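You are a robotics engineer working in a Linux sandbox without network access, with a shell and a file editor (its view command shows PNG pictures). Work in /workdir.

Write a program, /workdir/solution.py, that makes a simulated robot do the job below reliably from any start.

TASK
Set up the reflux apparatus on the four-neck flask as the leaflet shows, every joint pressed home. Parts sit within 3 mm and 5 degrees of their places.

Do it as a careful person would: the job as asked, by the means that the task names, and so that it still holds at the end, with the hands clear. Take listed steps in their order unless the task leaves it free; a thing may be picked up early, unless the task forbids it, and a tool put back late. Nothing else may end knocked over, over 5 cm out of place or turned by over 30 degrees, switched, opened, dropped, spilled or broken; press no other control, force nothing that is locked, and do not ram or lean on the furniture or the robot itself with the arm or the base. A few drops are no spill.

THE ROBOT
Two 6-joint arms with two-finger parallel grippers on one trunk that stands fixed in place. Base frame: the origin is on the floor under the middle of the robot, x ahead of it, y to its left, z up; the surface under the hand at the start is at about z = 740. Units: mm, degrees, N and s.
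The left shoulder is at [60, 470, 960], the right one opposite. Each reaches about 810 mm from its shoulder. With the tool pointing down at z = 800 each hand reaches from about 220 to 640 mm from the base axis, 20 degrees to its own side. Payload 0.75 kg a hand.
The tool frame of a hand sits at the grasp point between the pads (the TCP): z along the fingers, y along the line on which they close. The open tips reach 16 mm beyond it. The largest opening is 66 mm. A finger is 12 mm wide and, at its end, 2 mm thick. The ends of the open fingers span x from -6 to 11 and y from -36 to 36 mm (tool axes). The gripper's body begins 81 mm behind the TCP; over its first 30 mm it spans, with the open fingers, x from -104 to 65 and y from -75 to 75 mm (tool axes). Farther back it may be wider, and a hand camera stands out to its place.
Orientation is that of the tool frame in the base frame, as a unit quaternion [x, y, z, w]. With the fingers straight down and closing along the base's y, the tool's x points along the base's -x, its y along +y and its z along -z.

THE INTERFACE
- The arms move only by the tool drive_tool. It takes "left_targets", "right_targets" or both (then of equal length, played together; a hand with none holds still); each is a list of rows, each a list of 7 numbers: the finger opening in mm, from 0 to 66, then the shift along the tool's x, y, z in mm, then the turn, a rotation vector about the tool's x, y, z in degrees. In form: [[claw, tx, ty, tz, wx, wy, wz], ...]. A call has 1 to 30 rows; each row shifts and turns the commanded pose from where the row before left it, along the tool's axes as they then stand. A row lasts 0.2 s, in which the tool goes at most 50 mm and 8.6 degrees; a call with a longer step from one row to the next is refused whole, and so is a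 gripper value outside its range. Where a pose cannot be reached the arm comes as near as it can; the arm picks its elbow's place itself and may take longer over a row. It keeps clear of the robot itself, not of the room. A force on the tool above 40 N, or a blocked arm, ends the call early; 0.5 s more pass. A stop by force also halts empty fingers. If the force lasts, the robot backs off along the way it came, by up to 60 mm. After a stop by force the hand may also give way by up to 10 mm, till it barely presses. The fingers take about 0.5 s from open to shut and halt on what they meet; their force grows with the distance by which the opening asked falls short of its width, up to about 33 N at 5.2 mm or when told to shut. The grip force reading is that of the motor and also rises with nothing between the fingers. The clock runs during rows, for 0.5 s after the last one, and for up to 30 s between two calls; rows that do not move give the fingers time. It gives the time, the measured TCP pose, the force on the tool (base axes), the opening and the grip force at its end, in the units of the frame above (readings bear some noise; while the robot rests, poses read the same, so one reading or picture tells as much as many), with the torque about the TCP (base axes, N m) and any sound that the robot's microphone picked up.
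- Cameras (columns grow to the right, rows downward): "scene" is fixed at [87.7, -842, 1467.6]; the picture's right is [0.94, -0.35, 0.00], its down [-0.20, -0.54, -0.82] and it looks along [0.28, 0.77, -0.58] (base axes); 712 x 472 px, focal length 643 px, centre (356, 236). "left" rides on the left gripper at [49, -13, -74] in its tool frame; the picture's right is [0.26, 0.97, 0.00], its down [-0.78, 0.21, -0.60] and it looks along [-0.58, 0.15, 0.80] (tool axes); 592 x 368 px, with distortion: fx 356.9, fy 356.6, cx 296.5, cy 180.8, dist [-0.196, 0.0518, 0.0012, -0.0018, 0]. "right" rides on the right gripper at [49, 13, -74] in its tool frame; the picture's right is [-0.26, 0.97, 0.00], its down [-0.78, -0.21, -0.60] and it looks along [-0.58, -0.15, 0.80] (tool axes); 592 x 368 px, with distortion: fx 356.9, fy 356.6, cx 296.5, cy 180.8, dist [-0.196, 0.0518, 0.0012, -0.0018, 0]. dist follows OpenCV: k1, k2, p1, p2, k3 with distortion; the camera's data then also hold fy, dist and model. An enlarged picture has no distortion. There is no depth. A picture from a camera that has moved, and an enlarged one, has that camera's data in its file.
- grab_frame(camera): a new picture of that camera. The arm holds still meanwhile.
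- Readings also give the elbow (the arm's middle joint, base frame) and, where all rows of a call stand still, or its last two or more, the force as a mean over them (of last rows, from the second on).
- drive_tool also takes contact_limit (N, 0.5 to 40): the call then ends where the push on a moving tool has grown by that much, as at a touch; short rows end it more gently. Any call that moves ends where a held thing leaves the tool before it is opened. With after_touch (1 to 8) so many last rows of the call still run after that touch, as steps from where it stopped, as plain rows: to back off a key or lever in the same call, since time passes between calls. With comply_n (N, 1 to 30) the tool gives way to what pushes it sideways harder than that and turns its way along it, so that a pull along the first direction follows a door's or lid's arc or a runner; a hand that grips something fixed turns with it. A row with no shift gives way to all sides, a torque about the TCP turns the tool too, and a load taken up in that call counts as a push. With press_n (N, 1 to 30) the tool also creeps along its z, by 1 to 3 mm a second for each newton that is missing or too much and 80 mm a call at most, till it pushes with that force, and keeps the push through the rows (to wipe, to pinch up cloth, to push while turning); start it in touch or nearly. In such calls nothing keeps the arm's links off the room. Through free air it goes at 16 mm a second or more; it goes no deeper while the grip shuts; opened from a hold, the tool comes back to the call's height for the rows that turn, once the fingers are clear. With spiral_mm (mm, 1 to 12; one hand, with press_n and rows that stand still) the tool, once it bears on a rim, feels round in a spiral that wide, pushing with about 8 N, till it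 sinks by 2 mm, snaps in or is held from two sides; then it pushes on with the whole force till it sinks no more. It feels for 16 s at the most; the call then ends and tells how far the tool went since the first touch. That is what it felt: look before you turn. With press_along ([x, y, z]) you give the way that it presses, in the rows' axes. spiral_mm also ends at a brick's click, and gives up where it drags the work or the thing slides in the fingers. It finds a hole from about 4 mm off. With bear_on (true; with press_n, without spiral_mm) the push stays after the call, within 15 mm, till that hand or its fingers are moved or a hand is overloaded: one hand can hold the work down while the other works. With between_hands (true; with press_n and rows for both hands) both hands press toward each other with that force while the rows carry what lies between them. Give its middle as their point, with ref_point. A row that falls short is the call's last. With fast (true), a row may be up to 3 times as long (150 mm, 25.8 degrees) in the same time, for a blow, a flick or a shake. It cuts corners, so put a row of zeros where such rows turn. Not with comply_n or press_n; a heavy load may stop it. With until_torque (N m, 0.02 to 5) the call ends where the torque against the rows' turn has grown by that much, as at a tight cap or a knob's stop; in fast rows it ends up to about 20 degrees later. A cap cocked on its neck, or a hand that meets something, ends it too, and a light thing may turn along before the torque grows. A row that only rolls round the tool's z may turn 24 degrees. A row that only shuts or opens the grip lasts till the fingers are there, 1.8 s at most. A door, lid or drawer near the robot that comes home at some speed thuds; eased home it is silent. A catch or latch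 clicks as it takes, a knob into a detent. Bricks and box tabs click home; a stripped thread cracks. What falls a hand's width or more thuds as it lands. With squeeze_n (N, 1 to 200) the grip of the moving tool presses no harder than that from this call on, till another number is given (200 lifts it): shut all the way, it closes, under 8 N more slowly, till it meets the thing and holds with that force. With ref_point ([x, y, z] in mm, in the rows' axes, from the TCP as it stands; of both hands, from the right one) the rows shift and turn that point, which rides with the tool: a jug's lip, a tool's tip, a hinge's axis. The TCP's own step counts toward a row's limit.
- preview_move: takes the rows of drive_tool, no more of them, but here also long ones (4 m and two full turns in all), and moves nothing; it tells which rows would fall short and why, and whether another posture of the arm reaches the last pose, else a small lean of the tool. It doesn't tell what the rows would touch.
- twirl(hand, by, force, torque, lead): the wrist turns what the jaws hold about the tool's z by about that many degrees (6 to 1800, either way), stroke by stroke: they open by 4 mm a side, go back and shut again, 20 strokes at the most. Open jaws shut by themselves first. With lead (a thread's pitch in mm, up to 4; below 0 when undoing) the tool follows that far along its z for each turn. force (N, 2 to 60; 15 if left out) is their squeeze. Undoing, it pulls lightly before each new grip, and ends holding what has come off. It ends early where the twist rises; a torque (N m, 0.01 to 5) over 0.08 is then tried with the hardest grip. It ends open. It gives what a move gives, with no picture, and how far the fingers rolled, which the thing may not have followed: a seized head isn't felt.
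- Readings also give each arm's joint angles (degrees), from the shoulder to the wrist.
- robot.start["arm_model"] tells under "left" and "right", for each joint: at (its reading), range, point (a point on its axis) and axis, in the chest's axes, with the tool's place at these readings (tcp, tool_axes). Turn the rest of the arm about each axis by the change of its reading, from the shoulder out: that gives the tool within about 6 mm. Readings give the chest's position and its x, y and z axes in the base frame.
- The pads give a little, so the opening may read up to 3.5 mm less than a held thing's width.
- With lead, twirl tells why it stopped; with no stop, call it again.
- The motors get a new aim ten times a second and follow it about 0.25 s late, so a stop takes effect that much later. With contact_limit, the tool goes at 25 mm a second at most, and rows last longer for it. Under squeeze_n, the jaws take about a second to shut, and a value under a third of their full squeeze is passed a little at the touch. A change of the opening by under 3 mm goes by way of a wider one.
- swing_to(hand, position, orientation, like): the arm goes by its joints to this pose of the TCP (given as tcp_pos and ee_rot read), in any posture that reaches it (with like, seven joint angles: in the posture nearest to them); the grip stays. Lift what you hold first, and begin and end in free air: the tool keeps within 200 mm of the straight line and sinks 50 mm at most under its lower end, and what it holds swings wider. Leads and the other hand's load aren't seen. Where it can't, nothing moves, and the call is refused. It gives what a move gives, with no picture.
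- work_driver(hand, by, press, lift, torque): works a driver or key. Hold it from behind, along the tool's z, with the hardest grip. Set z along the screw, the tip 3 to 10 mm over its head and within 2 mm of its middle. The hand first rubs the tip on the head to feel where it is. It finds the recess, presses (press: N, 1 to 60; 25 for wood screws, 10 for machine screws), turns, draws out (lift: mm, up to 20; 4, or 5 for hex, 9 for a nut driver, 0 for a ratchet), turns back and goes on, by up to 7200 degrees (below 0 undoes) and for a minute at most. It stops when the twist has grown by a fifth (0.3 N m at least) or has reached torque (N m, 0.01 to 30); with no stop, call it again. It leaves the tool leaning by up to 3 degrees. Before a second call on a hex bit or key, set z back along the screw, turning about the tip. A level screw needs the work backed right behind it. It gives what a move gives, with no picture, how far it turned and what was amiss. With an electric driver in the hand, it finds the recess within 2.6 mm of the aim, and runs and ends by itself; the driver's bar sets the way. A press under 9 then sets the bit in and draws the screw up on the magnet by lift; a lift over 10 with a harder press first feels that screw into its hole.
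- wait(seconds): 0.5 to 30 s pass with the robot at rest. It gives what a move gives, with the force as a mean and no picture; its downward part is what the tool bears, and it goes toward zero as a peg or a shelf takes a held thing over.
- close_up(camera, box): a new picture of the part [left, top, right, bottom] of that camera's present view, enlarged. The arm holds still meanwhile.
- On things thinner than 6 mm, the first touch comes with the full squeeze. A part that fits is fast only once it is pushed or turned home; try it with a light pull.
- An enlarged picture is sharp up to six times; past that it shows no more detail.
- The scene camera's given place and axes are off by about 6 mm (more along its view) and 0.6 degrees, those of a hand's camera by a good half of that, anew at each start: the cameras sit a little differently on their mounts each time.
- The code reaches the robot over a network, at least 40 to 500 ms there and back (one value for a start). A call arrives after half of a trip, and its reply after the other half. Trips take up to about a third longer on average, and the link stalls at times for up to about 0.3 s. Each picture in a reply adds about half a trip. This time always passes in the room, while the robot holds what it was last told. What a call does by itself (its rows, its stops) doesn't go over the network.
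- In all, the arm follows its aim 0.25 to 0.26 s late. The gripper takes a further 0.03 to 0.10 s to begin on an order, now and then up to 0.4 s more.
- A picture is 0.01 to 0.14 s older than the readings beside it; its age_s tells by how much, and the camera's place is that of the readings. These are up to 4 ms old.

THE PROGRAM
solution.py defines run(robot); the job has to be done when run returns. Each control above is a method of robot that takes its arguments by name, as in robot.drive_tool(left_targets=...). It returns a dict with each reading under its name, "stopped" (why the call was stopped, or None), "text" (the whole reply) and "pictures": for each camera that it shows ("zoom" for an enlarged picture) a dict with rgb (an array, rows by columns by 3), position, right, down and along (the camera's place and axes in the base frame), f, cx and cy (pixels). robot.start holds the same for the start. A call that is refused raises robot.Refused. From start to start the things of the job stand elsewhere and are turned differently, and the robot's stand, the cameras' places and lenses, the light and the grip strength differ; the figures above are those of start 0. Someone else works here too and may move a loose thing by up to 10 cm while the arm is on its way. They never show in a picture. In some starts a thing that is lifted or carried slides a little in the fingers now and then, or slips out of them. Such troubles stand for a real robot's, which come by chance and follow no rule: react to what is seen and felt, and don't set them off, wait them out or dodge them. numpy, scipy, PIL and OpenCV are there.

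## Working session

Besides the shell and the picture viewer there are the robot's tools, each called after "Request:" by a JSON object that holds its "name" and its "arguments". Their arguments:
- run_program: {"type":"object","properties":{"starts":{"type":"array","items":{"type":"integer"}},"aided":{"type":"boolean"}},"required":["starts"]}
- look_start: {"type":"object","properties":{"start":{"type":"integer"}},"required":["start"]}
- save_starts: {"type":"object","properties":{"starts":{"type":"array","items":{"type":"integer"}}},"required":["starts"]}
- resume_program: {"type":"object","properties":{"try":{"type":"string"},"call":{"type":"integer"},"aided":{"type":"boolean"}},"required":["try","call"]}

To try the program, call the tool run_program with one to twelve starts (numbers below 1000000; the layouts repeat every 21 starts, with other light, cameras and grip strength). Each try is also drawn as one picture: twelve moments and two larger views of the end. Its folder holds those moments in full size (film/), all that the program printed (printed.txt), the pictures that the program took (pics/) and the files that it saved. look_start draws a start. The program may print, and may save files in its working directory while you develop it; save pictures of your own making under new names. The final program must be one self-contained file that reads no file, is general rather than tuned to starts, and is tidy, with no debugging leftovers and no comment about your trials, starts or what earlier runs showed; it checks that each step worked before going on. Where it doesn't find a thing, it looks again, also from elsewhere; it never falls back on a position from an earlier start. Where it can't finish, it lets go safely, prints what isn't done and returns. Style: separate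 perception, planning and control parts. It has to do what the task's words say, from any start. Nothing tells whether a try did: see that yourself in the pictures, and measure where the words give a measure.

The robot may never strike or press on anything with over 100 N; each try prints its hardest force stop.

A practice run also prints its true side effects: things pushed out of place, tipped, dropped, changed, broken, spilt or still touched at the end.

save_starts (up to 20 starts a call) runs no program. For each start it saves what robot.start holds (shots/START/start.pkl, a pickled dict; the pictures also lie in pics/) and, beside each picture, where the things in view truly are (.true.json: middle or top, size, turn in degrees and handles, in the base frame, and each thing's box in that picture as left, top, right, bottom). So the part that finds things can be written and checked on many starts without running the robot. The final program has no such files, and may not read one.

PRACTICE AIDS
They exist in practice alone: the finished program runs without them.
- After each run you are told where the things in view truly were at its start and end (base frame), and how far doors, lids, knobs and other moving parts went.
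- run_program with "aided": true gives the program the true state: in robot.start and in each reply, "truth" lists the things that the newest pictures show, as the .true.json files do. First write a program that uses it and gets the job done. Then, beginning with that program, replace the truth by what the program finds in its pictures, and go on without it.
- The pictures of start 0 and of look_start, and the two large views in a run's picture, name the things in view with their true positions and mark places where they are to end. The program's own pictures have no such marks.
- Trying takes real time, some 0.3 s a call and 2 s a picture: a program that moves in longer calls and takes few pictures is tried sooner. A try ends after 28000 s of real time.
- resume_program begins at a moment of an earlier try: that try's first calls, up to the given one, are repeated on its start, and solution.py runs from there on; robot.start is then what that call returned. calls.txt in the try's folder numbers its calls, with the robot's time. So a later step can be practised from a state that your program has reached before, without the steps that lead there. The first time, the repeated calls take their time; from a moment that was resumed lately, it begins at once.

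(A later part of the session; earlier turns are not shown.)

```bash
cd /workdir; cat src/20_kinematics.py src/22_body.py src/30_pictures.py src/32_marks.py
```

```text
def stated_tool(reply, hand):
    return pose(Rotation.from_quat(reply[hand + '_ee_rot']).as_matrix(), reply[hand + '_tcp_pos'])


class Kinematics:
    """One arm's geometry. A posture is six joint readings in degrees, signed as on the right arm."""

    def __init__(self, start, hand):
        model = start['arm_model'][hand]
        chest = pose(np.transpose(start['chest axes']), start['chest position'])
        used = [0, 1, 3, 4, 5, 6]
        self.signs = np.array([-1, 1, 1, -1, 1, -1]) if hand == 'left' else np.ones(6)
        points = carry(chest, np.array(model['point'])[used])
        self.shoulder, elbow, wrist = points[1], points[2], points[4]
        self.upper, self.fore = norm(elbow - self.shoulder), norm(wrist - elbow)
        self.hand = norm(carry(chest, model['tcp']) - wrist)
        self.crank = np.degrees(np.arctan2(60, 300))
        self.low, self.high = np.array(model['range'], float)[used].T
        self.base, self.offset = pose(place=self.shoulder), np.zeros(6)

    def corrected(self, base_error, offset):
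        """The same arm with its base displaced and its joints' readings off by so much."""
        other = copy.copy(self)
        other.base, other.offset = displaced(self.base, base_error), offset
        return other

    def read(self, reply, hand):
        """The posture in a reply, made finer by the tool's pose."""
        coarse = np.array(reply[hand + '_joint angles'])[[0, 1, 3, 4, 5, 6]] * self.signs
        fine = self.nearest(stated_tool(reply, hand), coarse)
        return fine if np.abs(fine - coarse).max() < 0.6 else coarse

    def chain(self, q):
        """The elbow's and the wrist's places and the tool's pose."""
        q = q + self.offset
        waist = self.base[..., :3, :3] @ about(2, q[..., 0])
        elbow = self.base[..., :3, 3] + self.upper * (waist @ about(1, q[..., 1] + self.crank))[..., 2]
        forearm = waist @ about(1, q[..., 1] + q[..., 2])
        wrist = elbow + self.fore * forearm[..., 2]
        tool = forearm @ about(2, q[..., 3]) @ about(1, q[..., 4]) @ about(2, q[..., 5])
        return elbow, wrist, pose(tool, wrist + self.hand * tool[..., 2])

    def forward(self, q):
        return self.chain(q)[2]

    def postures(self, tool):
        """Both wrist postures for tool poses, shape (..., 2, 6); NaN out of reach."""
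        tool = inverse(self.base) @ tool
        reach = tool[..., :3, 3] - self.hand * tool[..., :3, 2]
        span = norm(reach)
        with np.errstate(invalid='ignore'):
            lift = np.arccos((self.upper ** 2 + span ** 2 - self.fore ** 2) / (2 * self.upper * span))
            bend = np.arccos((span ** 2 - self.upper ** 2 - self.fore ** 2) / (2 * self.upper * self.fore))
        q0 = heading(reach)
        q1 = np.degrees(np.arctan2(norm(reach[..., :2]), reach[..., 2]) - lift) - self.crank
        q2 = np.degrees(bend) + self.crank
        rest = np.swapaxes(about(2, q0) @ about(1, q1 + q2), -1, -2) @ tool[..., :3, :3]
        q3 = heading(rest[..., 2])
        q4 = np.degrees(np.arctan2(norm(rest[..., :2, 2]), rest[..., 2, 2]))
        q5 = np.degrees(np.arctan2(rest[..., 2, 1], -rest[..., 2, 0]))
        both = [np.stack([q0, q1, q2, q3, q4, q5], -1), np.stack([q0, q1, q2, q3 + 180, -q4, q5 + 180], -1)]
        return wrapped(np.stack(both, -2) - self.offset)

    def nearest(self, tool, q):
        """The postures for tool poses that continue q, whatever the joints' ranges."""
        q = np.asarray(q, float)[..., None, :]
        options = q + wrapped(self.postures(tool) - q)
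        second = norm(options[..., 1, :] - q[..., 0, :]) < norm(options[..., 0, :] - q[..., 0, :])
        return np.where(second[..., None], options[..., 1, :], options[..., 0, :])

    def room(self, q):
        """Degrees left to the nearest end of a joint's range; negative out of reach."""
        stretch = np.array([0, 0, 22, 0, 0, 0])
        return np.nan_to_num(np.minimum(q - self.low - stretch, self.high - q).min(-1), nan=-99)

    def loads(self, q):
        """Torques of the arm's own weight on its joints, in N m."""
        elbow, wrist, tool = self.chain(q)
        side = about(2, q[..., 0])[..., 1]
        pitch = (tool[..., :3, :3] @ about(2, -q[..., 5]))[..., 1]
        axes = [UP, side, side, unit(wrist - elbow), pitch, tool[..., :3, 2]]
        pivots = [self.shoulder, self.shoulder, elbow, wrist, wrist, wrist]
        links = [(1, 0.8, (self.shoulder + elbow) / 2), (2, 0.7, (elbow + wrist) / 2),
                 (5, 0.9, carry(tool, (-15, 0, -100)))]
        return np.stack([sum(mass * (np.cross(middle - pivots[j], -0.0098 * UP) * axes[j]).sum(-1)
                             for last, mass, middle in links if j <= last) for j in range(6)], -1)
PLATFORM = Solids(pose(place=(-130, 0, TABLE)), (300, 700, 98, 0, 0))
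TABLETOP = Solids(pose(place=(500, 0, TABLE - 300)), (1500, 1500, 300, 0, 0))


def hand_balls(hand, opening):
    """Balls that cover a gripper, in its tool frame: centre, radius, extra margin."""
    finger = [(14, 4.2, 1.2, 2), (9, 5, 2, 2.8), (3, 6, 3, 3.8), (-5, 7, 4.5, 5), (-16, 8, 7, 7),
              (-29, 9.5, 10, 9), (-44, 12, 13, 11), (-60, 11, 14, 11)]
    balls = [(x * spread, side * out, z, radius, min(3, max(0, -z / 15)))
             for z, spread, out, radius in finger for side in (1, -1) for x in ((-1, 0, 1) if z > 5 else (-1, 1))]
    balls += [(x, y, -83, 18, 6) for x in (-7, 7) for y in np.linspace(-62, 62, 6)]
    balls += [(32, 0, -85, 14, 5), (52, 13 if hand == 'right' else -13, -82, 17, 5), (-48, 0, -115, 20, 6),
              (-75, 0, -111, 29, 7), (-98, 0, -111, 29, 7)]
    balls = np.array(balls + [(-5, 0, z, 35, 7) for z in (-118, -145, -172)], float)
    return balls + np.multiply.outer(opening, np.outer(np.sign(balls[:, 1]) * (balls[:, 2] > -70), (0, 0.5, 0, 0, 0)))


def hand_gaps(hand, tools, openings, solids, far):
    """From each ball of a gripper to the solids, margins taken off; tools has one more axis than openings."""
    balls = hand_balls(hand, openings)[..., None, :, :]
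    return solids.distance(carry(tools, balls[..., :3]), balls[..., 3] + balls[..., 4], far)


def finger_solids(hand, opening):
    """The fingers as they hide things from a camera."""
    balls = hand_balls(hand, opening)
    balls = balls[balls[:, 2] > -70]
    return Solids.balls(balls[:, :3], balls[:, 3] + 1.5)


def gripper_solids(hand, opening):
    """A whole gripper as it hides things from another camera."""
    centres = [(0, 0, -84), (-72, 0, -111), (45, 0, -84), (-5, 0, -150)]
    sizes = [(24, 78, 20, 0, 0), (55, 38, 28, 0, 0), (25, 32, 20, 0, 0), (42, -1, 60, 0, 0)]
    return finger_solids(hand, opening) + Solids(pose(place=centres), sizes)


def link_balls(kinematics, q):
    """The tool's pose, and balls that cover the forearm and the upper arm: centres and radius."""
    elbow, wrist, tool = kinematics.chain(q)
    share = np.linspace(0, 1, 8)[:-1, None]
    fore = wrist[..., None, :] + share * (elbow - wrist)[..., None, :]
    upper = elbow[..., None, :] + share * (kinematics.shoulder - elbow)[..., None, :]
    return tool, np.concatenate([fore, upper], -2), 40.0


def arm_solids(kinematics, hand, q, opening, margin=1.0):
    """An arm as it stands in the way of something else."""
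    tool, links, radius = link_balls(kinematics, q)
    balls = hand_balls(hand, opening)
    column = Solids(pose(place=kinematics.shoulder - 90 * UP), (85, -1, 135, 0, 0))
    return column + Solids.balls(np.r_[carry(tool, balls[:, :3]), links],
                                 np.r_[balls[:, 3] + margin * balls[:, 4], np.full(len(links), radius + margin * 12)])
# --------------------------------------------------------------------------
# Perception: pictures
# --------------------------------------------------------------------------
class Picture:
    """A picture with its lens. Points and rays are in the camera's frame; a ray is (x / z, y / z)."""

    def __init__(self, camera, data):
        self.camera, self.rgb = camera, data['rgb']
        self.size = np.array(self.rgb.shape[1::-1])
        self.focal = np.array([data['f'], data.get('fy', data['f'])])
        self.centre = np.array([data['cx'], data['cy']])
        self.lens = np.array(data.get('dist', np.zeros(5)), float)
        axes = np.column_stack([data['right'], data['down'], data['along']])
        self.stated = pose(Rotation.from_matrix(axes).as_matrix(), data['position'])

    def _bend(self, rays):
        k1, k2, p1, p2, _ = self.lens
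        x, y, square = rays[..., 0], rays[..., 1], (rays ** 2).sum(-1)
        skew = np.stack([2 * p1 * x * y + p2 * (square + 2 * x * x), 2 * p2 * x * y + p1 * (square + 2 * y * y)], -1)
        return rays * (k1 * square + k2 * square ** 2)[..., None] + skew

    def pixels(self, points):
        rays = points[..., :2] / np.maximum(points[..., 2:], 1e-3)
        return (rays + self._bend(np.clip(rays, -1.3, 1.3))) * self.focal + self.centre

    def rays(self, pixels):
        rays = bent = (pixels - self.centre) / self.focal
        for _ in range(12):
            rays = bent - self._bend(rays)
        return rays

    def shows(self, points, border=0.0):
        pixels = self.pixels(points)
        return (points[..., 2] > 20) & ((pixels > border) & (pixels < self.size - border)).all(-1)

    @cached_property
    def tones(self):
        """Smoothed colours on a scale on which the grain is even."""
        return 22 * np.sqrt(cv2.GaussianBlur(self.rgb.astype('f4'), (0, 0), 0.7) + 10)

    def profiles(self, pixels, along, steps):
        """The slopes of the picture across each given pixel and direction, at evenly spaced steps."""
        grid = (pixels - 0.5)[:, None, None] + (along[:, ::-1] * [1, -1])[:, None, None] * steps[:, None, None]
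        grid = (grid + along[:, None, None] * [[-1.5], [0], [1.5]]).reshape(len(pixels), -1, 2).astype('f4')
        tones = cv2.remap(self.tones, grid, None, cv2.INTER_LINEAR, borderMode=cv2.BORDER_REPLICATE)
        return norm(np.gradient(tones.reshape(len(pixels), -1, 3, 3).mean(2), steps, axis=1)) / np.sqrt(3)

    def edges_near(self, pixels, along, reach):
        """The best edge within reach across each given pixel and direction, and how clear it is."""
        steps = np.arange(-int(2 * reach.max()) - 3, int(2 * reach.max()) + 4) / 2
        slope, share = self.profiles(pixels, along, steps), steps / reach[:, None]
        merit = crests(slope) * (np.abs(share) <= 1)
        row, best = np.arange(len(pixels)), (merit * np.exp(-1.4 * share ** 2))[:, 1:-1].argmax(1) + 1
        before, here, after = (slope[row, best + k] for k in (-1, 0, 1))
        offset = steps[best] + np.clip((before - after) / np.minimum(before - 2 * here + after, -1e-6) / 4, -0.5, 0.5)
        return pixels + offset[:, None] * along[:, ::-1] * [1, -1], clarity_of(merit[row, best])


def crests(slopes):
    """Rows of slopes with only their peaks left."""
    return np.minimum(slopes, 15) * (slopes > np.roll(slopes, 1, 1)) * (slopes >= np.roll(slopes, -1, 1))


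def clarity_of(slope):
    return np.clip((slope - 1.5) / 5, 0, 1)


def in_sight(points, eye, screens, clear=0.0):
    """Whether an eye sees points past the solids; what lies within clear of a point hides nothing."""
    way = norm(eye - points)[:, None]
    steps = np.c_[np.tile(0.7 * np.arange(1, 27) ** 2, (len(way), 1)), way - np.arange(30, 115, 7)]
    passed = points[:, None] + unit(eye - points)[:, None] * steps[..., None]
    return ~((screens.distance(passed, far=1.0) < -0.15) & (steps > clear) & (steps < way - 25)).any(1)


def visible_outline(picture, eye, shape, frame, screens):
    """Points on a thing's edges that a picture shows, and their directions, in the thing's frame."""
    relative = inverse(eye) @ frame
    points, directions = shape.outline(inverse(relative)[:3, 3])
    shown = picture.shows(carry(relative, points), 5)
    shown[shown] = in_sight(carry(frame, points[shown]), eye[:3, 3], screens)
    return points[shown], directions[shown]


def trace(picture, relative, points, directions, reach):
    """Seeks a thing's edges within reach mm: where each was found, how clearly, and at what share of the reach."""
    seen = carry(relative, points)
    pixels, ahead = picture.pixels(seen), picture.pixels(seen + 0.1 * directions @ relative[:3, :3].T)
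    reach = np.maximum(reach * picture.focal[0] / seen[:, 2], min(1.5, 1.7 * reach))
    found, clarity = picture.edges_near(pixels, unit(ahead - pixels), reach)
    return found, clarity, norm(found - pixels) / reach


def edge_lines(picture, relative, points, directions, reach):
    """Finds a thing's edges within reach mm. A line holds a point of the thing, and the normal,
    the offset and the weight of the line of rays on which that point was seen."""
    seen = carry(relative, points)
    ahead = seen + 0.1 * directions @ relative[:3, :3].T
    found, clarity, share = trace(picture, relative, points, directions, reach)
    noise = np.hypot(0.5 / picture.focal[0], 0.15 / seen[:, 2])
    normals = unit(ahead[:, :2] / ahead[:, 2:] - seen[:, :2] / seen[:, 2:])[:, ::-1] * [1, -1]
    return np.c_[points, normals, (picture.rays(found) * normals).sum(1), clarity / (1 + 8 * share ** 2) / noise ** 2 / 10]


class EdgeMap:
    """The edges that a picture has on both sides of a thing's outline, for trying many poses at little cost."""

    REACH = 14.0    # mm
    BINS = 141

    def __init__(self, picture, relative, points, directions):
        seen = carry(relative, points)
        pixels, scale = picture.pixels(seen), picture.focal[0] / seen[:, 2:]
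        along = unit(picture.pixels(seen + 0.1 * directions @ relative[:3, :3].T) - pixels)
        moved = picture.pixels(carry(displaced(relative, 0.1 * np.eye(6)), points)) - pixels
        self.slopes = 10 * (moved * along[:, ::-1] * [1, -1]).sum(-1) / scale.T
        steps = np.arange(-int(2 * self.REACH * scale.max()), int(2 * self.REACH * scale.max()) + 1) / 2
        clarity = clarity_of(crests(picture.profiles(pixels, along, steps))).astype('f4')
        row, step = np.nonzero(clarity)
        bins = np.rint((steps[step] / scale[row, 0] / self.REACH + 1) * (self.BINS // 2)).astype(int)
        self.edges = np.zeros((len(points), self.BINS + 2), 'f4')
        np.maximum.at(self.edges, (row, np.clip(bins, -1, self.BINS) + 1), clarity[row, step])

    def merits(self, moves, slack):
        """How many points of the outline come within slack mm of an edge, for moves of the thing in its own axes."""
        pitch = self.REACH / (self.BINS // 2)
        near = np.zeros_like(self.edges)
        for shift in range(-int(2 * slack / pitch), int(2 * slack / pitch) + 1):
            near = np.maximum(near, np.roll(self.edges, shift, 1) * np.float32(np.exp(-0.5 * (shift * pitch / slack) ** 2)))
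        near -= near.mean(1, keepdims=True)
        near[:, [0, -1]] = 0
        bins = np.clip(np.rint((moves @ self.slopes) / pitch).astype(int) + self.BINS // 2 + 1, 0, self.BINS + 1)
        return near[np.arange(len(near)), bins].sum(1)
# --------------------------------------------------------------------------
# Perception: marks
# --------------------------------------------------------------------------
class MarkFinder:
    """A small convolutional network that gives each label's likelihood in each cell of 4 x 4 pixels."""

    LEVELS = (1.0, 0.62, 0.38, 0.24)    # reductions at which a picture is searched
    COARSEST, FINEST = 0.55, 1.6        # pixels for each mm, between which marks are found

    def __init__(self):
        packed = np.load(io.BytesIO(lzma.decompress(base64.b85decode(''.join(NETWORK.split())))))
        arrays = [packed[name] for name in packed.files]
        self.layers = [(weights * scales.astype('f4'), bias.astype('f4'))
                       for weights, (scales, bias) in zip(arrays[::2], arrays[1::2])]

    def _likelihoods(self, rgb):
        layers = iter(self.layers)

        def convolve(x):
            weights, bias = next(layers)
            size = len(weights)
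            padded = np.pad(x, [(size // 2, size // 2)] * 2 + [(0, 0)])
            return bias + sum(padded[i:i + x.shape[0], j:j + x.shape[1]] @ weights[i, j]
                              for i in range(size) for j in range(size))

        def layer(x):
            return convolve(np.maximum(x, 0))

        def fold(x, k):
            rows, columns = x.shape[0] // k, x.shape[1] // k
            return x.reshape(rows, k, columns, -1).swapaxes(1, 2).reshape(rows, columns, -1)

        def unfold(x):
            return x.reshape(*x.shape[:2], 2, -1).swapaxes(1, 2).reshape(2 * x.shape[0], 2 * x.shape[1], -1)

        rgb = np.pad(rgb, [(0, -rgb.shape[0] % 32), (0, -rgb.shape[1] % 32), (0, 0)], constant_values=100)
        x = convolve(fold(0.35 * (np.sqrt(rgb.astype('f4')) - 10), 4))
        x, finer = x + layer(x), []
        for _ in range(3):
            finer.append(x)
            x = layer(fold(x, 2))
            x = x + layer(x)
            x = x + layer(x)
        while finer:
            x = finer.pop() + unfold(layer(x))
            x = x + layer(x)
        return 1 / (1 + np.exp(-np.clip(layer(layer(x)), -20, 20)))

    def find(self, picture):
        found, near = [], np.arange(-2, 3)
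        for level in self.LEVELS:
            chance = self._likelihoods(cv2.resize(picture.rgb, None, fx=level, fy=level, interpolation=cv2.INTER_AREA))
            row, column, label = np.nonzero((chance > 0.2) & (chance == cv2.dilate(chance, np.ones((3, 3), 'u1'))))
            around = np.pad(chance, [(2, 2), (2, 2), (0, 0)])[
                row[:, None, None] + 2 + near[:, None], column[:, None, None] + 2 + near, label[:, None, None]] ** 2
            cells = np.c_[column, row] + np.c_[around.sum(1) @ near, around.sum(2) @ near] / around.sum((1, 2))[:, None]
            rays = picture.rays((cells + 0.5) * 4 / level)
            found.append(np.c_[label, rays, chance[row, column, label], np.full(len(label), level)])
        found = np.concatenate(found)
        return Marks(found[:, 0].astype(int), found[:, 1:3], found[:, 3], found[:, 4], picture.focal[0])


@dataclass
class Marks:
    """The marks that were found in one picture."""
    labels: np.ndarray
    rays: np.ndarray
    scores: np.ndarray
    levels: np.ndarray
    focal: float

    def of(self, shape):
        """Those marks that may belong to a thing."""
        own = np.isin(self.labels, shape.mark_labels)
        return Marks(self.labels[own], self.rays[own], self.scores[own], self.levels[own], self.focal)

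    def misses(self, shape, relative):
        """The pixels between each mark of a thing and each found mark that may be it, and the pixels for each mm."""
        seen = carry(relative, shape.mark_points)[..., None, :]
        scale = self.focal / np.maximum(seen[..., 2], 30)
        serves = (scale * self.levels < MarkFinder.FINEST) & ((scale * self.levels > MarkFinder.COARSEST) | (self.levels == 1))
        apart = norm(seen[..., :2] * scale[..., None] - self.rays * self.focal)
        return np.where(serves & (shape.mark_labels[:, None] == self.labels) & (seen[..., 2] > 30), apart, np.inf), scale

    def merits(self, shape, relative, slack):
        """How well each found mark fits each mark of a thing, whose place is slack mm in doubt."""
        apart, scale = self.misses(shape, relative)
        apart /= np.hypot(3 / self.levels, np.reshape(slack, (-1, 1)) * scale)
        merits = (apart < 3) * self.scores / (1 + apart ** 2)
        return merits * (merits >= merits.max(-2, keepdims=True))

    def lines(self, shape, relative, slack):
        """Two lines, as for edges, through each mark that fits the thing."""
        merits = self.merits(shape, relative, slack)
        mark, found = np.nonzero(merits > np.maximum(merits.max(1, keepdims=True, initial=0) - 1e-9, 0))
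        weights = merits[mark, found] * (self.focal * self.levels[found] / 1.5) ** 2
        return np.concatenate([np.c_[shape.mark_points[mark], np.tile(normal, (len(mark), 1)),
                                     self.rays[found] @ normal, weights] for normal in np.eye(2)])

    def sights(self, label, eye):
        """Directions, in base axes, in which an eye found a label, and their scores."""
        chosen = np.nonzero(self.labels == label)[0]
        chosen = chosen[np.argsort(-self.scores[chosen])]
        close = norm(self.rays[chosen, None] - self.rays[chosen]) * self.focal * self.levels[chosen, None] < 6
        chosen = chosen[~np.tril(close, -1).any(1)]
        return unit(np.c_[self.rays[chosen], np.ones(len(chosen))] @ eye[:3, :3].T), self.scores[chosen]


@dataclass
class View:
    """A picture with its marks, and both arms' postures and openings when it was taken."""
    picture: Picture
    marks: Marks
    postures: dict
    openings: dict
```

```bash
cd /workdir; cat src/35_world.py src/37_search.py src/38_watch.py
```

```text
# --------------------------------------------------------------------------
# Perception: where everything is
# --------------------------------------------------------------------------
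@dataclass
class Evidence:
    """For a thing's pose: the marks that should show, that do, and that lie elsewhere;
    the points of its outline that should show, and those that lie on an edge."""
    due: int = 0
    shown: int = 0
    stray: int = 0
    outline: int = 0
    traced: float = 0.0

    def __add__(self, other):
        return Evidence(*np.add(astuple(self), astuple(other)))

    @property
    def fidelity(self):
        return (self.traced + 5) / (self.outline + 10)

    @property
    def confirms(self):
        if self.shown >= max(2, 0.3 * self.due, self.stray):
            return self.fidelity >= 0.5
        return self.fidelity > 0.66 and self.stray <= self.shown + 1

    @property
    def denies(self):
        return self.fidelity < 0.5 and self.shown < 0.3 * self.due and (self.due >= 4 or self.stray >= 2)


class World:
    """One joint estimate, with its covariance, of the arms' errors, the cameras' places and the things' poses.

    Each has a slot of six numbers. Those of a thing displace its anchor, which is a frame in base
    axes, or in the tool's axes while a hand holds the thing.
    """

    ARM_SPREADS = {'base': (5, 2.5, 1.2, 0.3, 0.35, 0.1), 'joints': (1, 0.6, 0.6, 2.7, 2.2, 2.7),
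                   'camera': (2.8, 2.8, 4, 0.3, 0.3, 0.3)}
    SCENE_SPREAD = (5, 5, 9, 0.5, 0.5, 0.5)
    SHAKE = (0.3, 0.3, 0.3, 0.06, 0.06, 0.06)       # of one picture's viewpoint
    MISFIT = (0.2, 0.2, 0.2, 0.2, 0.2, 0.3)         # of a shape's fit in one picture
    MARK_ROUNDS = (1.5, 0.8, 0.4, 0.2, 0.1, 0)      # shares of the doubt within which marks are paired
    EDGE_ROUNDS = (2.0, 1.6, 1.2, 1.0)              # mm within which edges are sought

    def __init__(self, start):
        self.nominal = {hand: Kinematics(start, hand) for hand in HANDS}
        keys = [*itertools.product(HANDS, self.ARM_SPREADS), 'scene', *SHAPES]
        self.slots = {key: np.arange(6 * i, 6 * i + 6) for i, key in enumerate(keys)}
        self.mean, self.covariance = np.zeros(6 * len(keys)), np.eye(6 * len(keys))
        self.cameras = {name: Picture(name, data).stated for name, data in start['pictures'].items()}
        for hand in HANDS:
            self.cameras[hand] = inverse(stated_tool(start, hand)) @ self.cameras[hand]
        self.restart()

    def restart(self):
        self.anchors, self.holders, self.clutter = {}, {}, Solids()
        self.spreads = np.ones(len(self.mean))
        self._reset('scene', self.SCENE_SPREAD)
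        for hand, (kind, spread) in itertools.product(HANDS, self.ARM_SPREADS.items()):
            self._reset((hand, kind), spread)

    def widen(self):
        """Keeps the estimate but gives up the trust in it, so that the same views can be used again."""
        self.covariance = np.diag(self.spreads ** 2)

    def _reset(self, key, spread):
        slot = self.slots[key]
        self.mean[slot] = self.covariance[slot] = self.covariance[:, slot] = 0
        self.spreads[slot], self.covariance[slot, slot] = spread, np.square(spread)

    def put(self, name, anchor, spread, holder=None):
        """Starts a thing's estimate afresh; the spread is in mm and degrees along its own axes."""
        self.anchors[name], self.holders[name] = anchor, holder
        self._reset(name, spread)

    def loosen(self, key, spread, pivot=pose()):
        """Allows for a change by the spread: for a thing, along and about the axes of a pivot in its frame."""
        axes = pivot[:3, :3]
        move = np.block([[axes, np.radians(np.cross(pivot[:3, 3], axes.T).T)], [0 * axes, axes]]) * spread
        self.covariance[np.ix_(self.slots[key], self.slots[key])] += move @ move.T

    def forget(self, name):
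        self.anchors.pop(name, None)
        self.holders.pop(name, None)

    def _values(self, key, state):
        return (self.mean if state is None else state)[..., self.slots[key]]

    def kinematics(self, hand, state=None):
        return self.nominal[hand].corrected(self._values((hand, 'base'), state), self._values((hand, 'joints'), state))

    def mount(self, hand, state=None):
        return displaced(self.cameras[hand], self._values((hand, 'camera'), state))

    def eye(self, camera, postures, state=None):
        if camera == 'scene':
            return displaced(self.cameras[camera], self._values(camera, state))
        return self.kinematics(camera, state).forward(postures[camera]) @ self.mount(camera, state)

    def local(self, name, state=None):
        """A thing's frame in the axes of its anchor."""
        return displaced(self.anchors[name], self._values(name, state))

    def frame(self, name, postures=None, state=None):
        hand = self.holders[name]
        local = self.local(name, state)
        return self.kinematics(hand, state).forward(postures[hand]) @ local if hand else local

    def doubt(self, function):
        """The covariance of a function of the state."""
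        values = function(self.mean + 0.01 * np.eye(len(self.mean) + 1)[:, 1:])
        slopes = 100 * (values[1:] - values[0])
        return slopes.T @ self.covariance @ slopes

    def solids(self, postures, without=()):
        return sum((SHAPES[name].solids.at(self.frame(name, postures)) for name in self.anchors if name not in without),
                   self.clutter)

    def screens(self, camera, postures, openings, without=()):
        """Whatever can hide something from a camera."""
        solids = self.solids(postures, without)
        for hand in HANDS:
            tool, links, radius = link_balls(self.kinematics(hand), postures[hand])
            solids += (finger_solids if hand == camera else gripper_solids)(hand, openings[hand]).at(tool)
            solids += Solids.balls(links, np.full(len(links), radius))
        return solids

    def _sightings(self, views, names, state):
        """Each view with each thing, the thing's pose in the camera, and that pose's slopes by the state."""
        states = state + 0.01 * np.eye(len(state) + 1)[:, 1:]
        for i, view in enumerate(views):
            shake = states[:, len(self.mean) + 6 * i:][:, :6]
            eyes = displaced(self.eye(view.picture.camera, view.postures, states), shake)
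            for name in names:
                if view.picture.shows(carry(inverse(eyes[0]) @ self.frame(name, view.postures, state),
                                            SHAPES[name].mark_points), -40).any():
                    relative = inverse(eyes) @ self.frame(name, view.postures, states)
                    step = 100 * (inverse(relative[0]) @ relative[1:] - np.eye(4))
                    slopes = np.c_[step[:, :3, 3], np.degrees(step[:, [2, 0, 1], [1, 2, 0]])].T
                    yield (i, name), eyes[0], relative[0], slopes

    def _pull(self, lines, relative):
        """The normal equations by which lines displace a thing, weakened by the misfit."""
        seen, normals = carry(relative, lines[:, :3]), lines[:, 3:5]
        offsets = (normals * seen[:, :2]).sum(1) / seen[:, 2]
        push = np.c_[normals, -offsets] / seen[:, 2:] @ relative[:3, :3]
        slopes = np.c_[push, np.radians(np.cross(lines[:, :3], push))]
        weighted = slopes.T * lines[:, 6]
        normal = weighted @ slopes
        weaken = np.linalg.inv(np.eye(6) + normal * np.square(self.MISFIT))
        return weaken @ normal, weaken @ weighted @ (lines[:, 5] - offsets)

    @staticmethod
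    def _mark_doubts(shape, covariance):
        """By how many mm a thing's marks may lie off, for a covariance of its pose."""
        levers = np.radians(np.cross(np.eye(3), shape.mark_points[:, None]))
        slopes = np.concatenate([np.broadcast_to(np.eye(3), levers.shape), levers], 1)
        return np.sqrt(np.einsum('nik,ij,njk->n', slopes, covariance, slopes))

    def _outline(self, view, eye, name, relative):
        screens = self.screens(view.picture.camera, view.postures, view.openings)
        return visible_outline(view.picture, eye, SHAPES[name], eye @ relative, screens)

    def _grope(self, name, views, state, spread, normal):
        """The change of a thing's estimate, within a spread, that lays its outline best on the views' edges."""
        maps, slot, rng = [], self.slots[name], np.random.default_rng(0)
        for (i, _), eye, relative, slopes in self._sightings(views, [name], state):
            outline = self._outline(views[i], eye, name, relative)
            if len(outline[0]) > 5:
                maps.append((EdgeMap(views[i].picture, relative, *outline), slopes[:, slot].T))
        changes, axes = np.zeros((1, 6)), np.linalg.cholesky(spread).T
        for slack, width in ((1.2, 1.6), (0.8, 0.5), (0.6, 0.2), (0.5, 0.08)):
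            scatter = rng.normal(size=(1500, 6)) @ axes * width * rng.uniform(0.3, 1, (1500, 1))
            changes = np.r_[changes, changes[rng.integers(len(changes), size=len(scatter))] + scatter]
            merits = sum(edges.merits(changes @ slopes, slack) for edges, slopes in maps)
            merits = merits / 3 - 3 * np.log1p(((changes @ normal) * changes).sum(1) / 6)
            changes = changes[np.argsort(-merits)[:25]]
        return changes[0]

    def absorb(self, views, edges=True, names=None, sought=None):
        """Corrects the estimate by the marks, and then by the edges, that these views show."""
        prior = np.r_[self.mean, np.zeros(6 * len(views))]
        covariance = block_diag(self.covariance, np.diag(np.tile(np.square(self.SHAKE), len(views))))
        information, state, doubts, outlines = np.linalg.inv(covariance), prior.copy(), {}, {}
        for share, reach in [(share, 0) for share in self.MARK_ROUNDS] + [(0, r) for r in self.EDGE_ROUNDS * edges]:
            normal, pull = information.copy(), information @ (prior - state)
            for key, eye, relative, slopes in self._sightings(views, names or self.anchors, state):
                view, name, shape = views[key[0]], key[1], SHAPES[key[1]]
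                if key not in doubts:
                    doubts[key] = self._mark_doubts(shape, slopes @ covariance @ slopes.T)
                lines = view.marks.of(shape).lines(shape, relative, share * doubts[key])
                if reach and (len(lines) or self.holders[name] or name in ('stand', sought)):
                    if key not in outlines:
                        outlines[key] = self._outline(view, eye, name, relative)
                    if len(outlines[key][0]):
                        lines = np.r_[lines, edge_lines(view.picture, relative, *outlines[key], reach)]
                weight, force = self._pull(lines, relative)
                normal += slopes.T @ (weight + weight.T) / 2 @ slopes
                pull += slopes.T @ force
            state += np.linalg.solve(normal, pull)
            self.mean = state[:len(self.mean)].copy()
            if sought and share == reach == 0:
                block = np.ix_(self.slots[sought], self.slots[sought])
                state[self.slots[sought]] += self._grope(sought, views, state, np.linalg.inv(information[block]), normal[block])
                self.mean = state[:len(self.mean)].copy()
        covariance = np.linalg.inv(normal)[:len(self.mean), :len(self.mean)]
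        self.covariance = (covariance + covariance.T) / 2

    def fit(self, name, views):
        """Corrects one thing alone, by views from which all else has been learnt before."""
        trial, slot = copy.copy(self), self.slots[name]
        trial.absorb(views, names=[name], sought=name)
        self.mean[slot], self.covariance[np.ix_(slot, slot)] = trial.mean[slot], trial.covariance[np.ix_(slot, slot)]

    def vagueness(self, name):
        """By how many mm a thing's marks may lie off, as seen from the stand."""
        def points(states):
            return carry(inverse(self.frame('stand', state=states)) @ self.local(name, states), SHAPES[name].mark_points)

        return np.sqrt(np.diag(self.doubt(lambda states: points(states).reshape(len(states), -1))).max())

    def evidence(self, name, view):
        """What a view says for and against a thing's being where it is thought to be."""
        shape, picture, frame = SHAPES[name], view.picture, self.frame(name, view.postures)
        eye = self.eye(picture.camera, view.postures)
        relative, marks = inverse(eye) @ frame, view.marks.of(shape)
        seen = carry(relative, shape.mark_points)
        if not picture.shows(seen, -40).any():
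            return Evidence()
        due = picture.shows(seen, 6) & (marks.focal > MarkFinder.COARSEST * seen[:, 2])
        screens = self.screens(picture.camera, view.postures, view.openings, without=[name])
        due &= in_sight(carry(frame, shape.mark_points), eye[:3, 3], screens, clear=3)
        shown = marks.merits(shape, relative, 1.0).max(1, initial=0) > 0.17
        apart, scale = marks.misses(shape, relative)
        stray = ((apart < 130 * scale) & (marks.scores > 0.6)).any(1) & ~shown & (name in PARTS)
        outline = visible_outline(picture, eye, shape, frame, screens + shape.solids.at(frame))
        clarity = trace(picture, relative, *outline, 0.6)[1] if len(outline[0]) and scale.max() > 0.7 else ()
        return Evidence((due | shown).sum(), shown.sum(), stray.sum(), len(clarity), np.sum(clarity))
class Search:
    """Finds things anew from the marks in some views."""

    def __init__(self, world, views):
        self.world, self.views = world, views
        self.eyes = [world.eye(view.picture.camera, view.postures) for view in views]

    def _sights(self, label):
        """The eyes, directions and scores of all sights of a label."""
        rows = [np.zeros((0, 7))]
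        for view, eye in zip(self.views, self.eyes):
            directions, scores = view.marks.sights(label, eye)
            rows.append(np.c_[np.tile(eye[:3, 3], (len(scores), 1)), directions, scores])
        rows = np.concatenate(rows)
        rows = rows[np.argsort(-rows[:, 6])[:80]]
        return rows[:, :3], rows[:, 3:6], rows[:, 6]

    @staticmethod
    def _distinct(points, scores, apart, most):
        kept = []
        for i in np.argsort(-scores):
            x, y, z = points[i]
            if 150 < x < 800 and abs(y) < 900 and TABLE - 25 < z < 1400 and len(kept) < most:
                kept += [i] * all(norm(points[i] - points[j]) > apart for j in kept)
        return points[kept]

    def at_height(self, label, height, most=8):
        """Where sights of a label come down to a height."""
        eyes, directions, scores = self._sights(label)
        ways = (height - eyes[:, 2]) / np.minimum(directions[:, 2], -1e-3)
        return self._distinct(eyes + ways[:, None] * directions, scores * (ways > 0), 6, most)

    def crossings(self, label, slack, apart=6, most=5):
        """Where sights of a label from different eyes meet."""
        eyes, directions, scores = self._sights(label)
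        a, b = np.triu_indices(len(eyes), 1)
        normals, between = np.cross(directions[a], directions[b]), eyes[b] - eyes[a]
        sines = np.maximum(norm(normals), 1e-6)
        ways = (np.cross(between, directions[b]) * normals).sum(1) / sines ** 2
        misses = (between * normals).sum(1) / sines
        points = eyes[a] + ways[:, None] * directions[a] + unit(normals) * misses[:, None] / 2
        good = (sines > 0.12) & (ways > 50) & (np.abs(misses) < 2 * slack + 2)
        points = points[good]
        passes = norm(np.cross(points[:, None] - eyes, directions)) / (slack + 1)
        return self._distinct(points, (scores / (1 + passes ** 2)).sum(1) + sines[good], apart, most)

    def _standing_frames(self, shape):
        places = [self.at_height(label, TABLE + point[2]) for label, point in zip(shape.mark_labels, shape.mark_points)]
        for (here, a), (there, b) in itertools.combinations(zip(places, shape.mark_points), 2):
            length = norm((b - a)[:2])
            for first, second in itertools.product(here, there):
                if length > 45 and abs(norm((second - first)[:2]) - length) < 6 + 0.1 * length:
                    turn = about(2, heading(second - first) - heading(b - a))
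                    yield pose(turn, (first + second - turn @ (a + b)) / 2)

    def _free_frames(self, shape, slack):
        central = [(self.crossings(label, slack), point[2]) for label, point in
                   zip(shape.mark_labels, shape.mark_points) if not point[:2].any()]
        rolls = np.arange(0, 360, 15) if shape.name in FACINGS else [0]
        for (here, a), (there, b) in itertools.combinations(central, 2):
            for first, second in itertools.product(here, there):
                if abs(norm(second - first) - abs(b - a)) < 3 + 2 * slack:
                    frame = frame_along((first + second) / 2, (second - first) * np.sign(b - a))
                    yield from lifted(frame, -(a + b) / 2) @ pose(about(2, rolls))

    def locate(self, name, slack, guesses=()):
        """The frame that fits a thing's marks best, or None."""
        shape = SHAPES[name]
        found = self._free_frames(shape, slack) if name in PARTS else self._standing_frames(shape)
        frames = np.reshape([*guesses, *found], (-1, 4, 4))
        if name != 'stand':
            aside = np.abs(frames[:, 1, 3] - self.world.frame('stand')[1, 3])
            frames = frames[(aside < 300) & (frames[:, 0, 0] > 0.9) if name == 'leaflet' else aside < 520]
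        if not len(frames):
            return None
        support = np.array([np.concatenate([view.marks.of(shape).merits(shape, inverse(eye) @ some, slack).max(2, initial=0).sum(1)
                                            for some in np.array_split(frames, len(frames) // 100 + 1)])
                            for view, eye in zip(self.views, self.eyes)])
        best = support.sum(0).argmax()
        return frames[best] if support[:, best].sum() > (2.2 if name in PARTS else 1.5) else None

    def hints(self, name):
        """Places at which single sights suggest a thing."""
        places = [self.at_height(label, TABLE + 0.7 * point[2] + 5, 2)
                  for label, point in zip(SHAPES[name].mark_labels, SHAPES[name].mark_points)]
        places = np.concatenate(places)
        return self._distinct(places, (norm(places[:, None] - places) < 80).sum(1), 100, 3)

    def clutter(self, postures):
        """Solids for the things nearby that are not of the job."""
        known, solids = self.world.solids(postures), Solids()
        tray = [(place, 88, 15) for place in self.at_height(LABELS.index('tray'), TABLE + 14)]
        others = [(place, 42, max(place[2] - TABLE, 15)) for place in self.crossings(LABELS.index('clutter'), 5, 25, 14)]
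        for place, radius, height in tray + others:
            if height < 100 and known.distance(place, far=80) > 55:
                solids += Solids(upright(*place[:2], TABLE + height, 0), (radius, -1, height, 0, 0))
        return solids
class Watch:
    """Takes pictures, and keeps the world's estimate in step with them."""

    SCALE = 2.3                                 # pixels for each mm that an enlarged picture should have
    CREEP = (0.03, 0.03, 0.03, 0.06, 0.06, 0.06)    # degrees by which the joints' errors differ between postures
    FOUND = {True: (4, 4, 4, 4, 4, 12), False: (6, 6, 0.5, 0.1, 0.1, 3)}    # spread of a part, or of furniture

    def __init__(self, body):
        start = body.robot.start
        self.body, self.world, self.finder = body, World(start), MarkFinder()
        self.lenses = {camera: Picture(camera, data) for camera, data in start['pictures'].items()}

    @property
    def postures(self):
        return {hand: arm.q for hand, arm in self.body.arms.items()}

    def _view(self, picture):
        openings = {hand: arm.width for hand, arm in self.body.arms.items()}
        return View(picture, self.finder.find(picture), self.postures, openings)

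    def first_views(self):
        return [self._view(picture) for picture in self.lenses.values()]

    def _box(self, camera, points, margin):
        """The part of a camera's view that holds the points and is worth enlarging, or None."""
        lens, seen = self.lenses[camera], carry(inverse(self.world.eye(camera, self.postures)), points)
        pixels, scale = np.clip(lens.pixels(seen), 0, lens.size), lens.focal[0] / max(seen[:, 2].mean(), 1)
        zoom = min(*lens.size / (np.ptp(pixels, axis=0) + 2 * margin * scale), self.SCALE / scale, 6)
        half = lens.size / zoom / 2
        middle = np.clip((pixels.min(0) + pixels.max(0)) / 2, half, lens.size - half)
        return [float(edge) for edge in (*middle - half, *middle + half)] if zoom > 1.25 else None

    def take(self, camera, points=None, margin=30.0):
        """A view from a camera, enlarged about the points if any are given."""
        box = None if points is None else self._box(camera, points, margin)
        if box:
            return self._view(Picture(camera, self.body.call('close_up', camera=camera, box=box)['pictures']['zoom']))
        return self._view(Picture(camera, self.body.call('grab_frame', camera=camera)['pictures'][camera]))

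    def marks_of(self, *names):
        return np.concatenate([carry(self.world.frame(name, self.postures), SHAPES[name].mark_points) for name in names])

    def overview(self):
        """Enlarged views of the whole work place from the scene camera."""
        middle = self.world.frame('stand')[1, 3] if 'stand' in self.world.anchors else -50
        bands = [np.transpose(combinations((260, 600), middle + np.array(span), (TABLE, TABLE + 150)))
                 for span in ((-330, -100), (-130, 100), (80, 380))]
        return [self.take('scene', corners, 0) for corners in bands]

    def absorb(self, views, sought=None):
        for hand in HANDS:
            self.world.loosen((hand, 'joints'), self.CREEP)
        self.world.absorb(views, sought=sought)

    def evidence(self, name, views):
        return sum((self.world.evidence(name, view) for view in views), Evidence())

    def settles(self, name, views):
        """Whether the views leave no doubt about where a thing is."""
        if name not in self.world.anchors:
            return False
        each = [self.world.evidence(name, view) for view in views]
        total, telling = sum(each, Evidence()), sum(some.shown >= 2 and some.fidelity > 0.6 for some in each)
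        return name in FURNITURE or (telling >= 2 and total.shown > 0.45 * total.due and self.world.vagueness(name) < 1.5)

    def _place(self, name, views, slack, guesses=()):
        frame = Search(self.world, views).locate(name, slack, guesses)
        if frame is not None:
            self.world.put(name, frame, np.array(self.FOUND[name in PARTS]) * (slack / 4) ** 0.7)
        return frame is not None

    def recognise(self, name, views):
        """Places a thing afresh by the views, or else forgets it."""
        guesses = [self.world.frame(name)] if name in self.world.anchors else []
        self.world.forget(name)
        if self._place(name, views, 3.0, guesses):
            self.world.fit(name, views)
            if not self.evidence(name, views).confirms:
                self.world.forget(name)

    def take_stock(self, views):
        """Starts the estimate afresh from views of the whole work place, whose cameras are still in doubt."""
        world = self.world
        world.restart()
        for names, slack, edges in ((['stand'], 16.0, False), (SHAPES, 8.0, False), (SHAPES, 4.0, True)):
            world.widen()
            for name in names:
                if name not in world.anchors:
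                    self._place(name, views, slack)
            if 'stand' not in world.anchors:
                return
            world.absorb(views, edges)
            for name in [name for name in world.anchors if name != 'stand' and not self.evidence(name, views).confirms]:
                world.forget(name)
        world.clutter = Search(world, views).clutter(self.postures)
```

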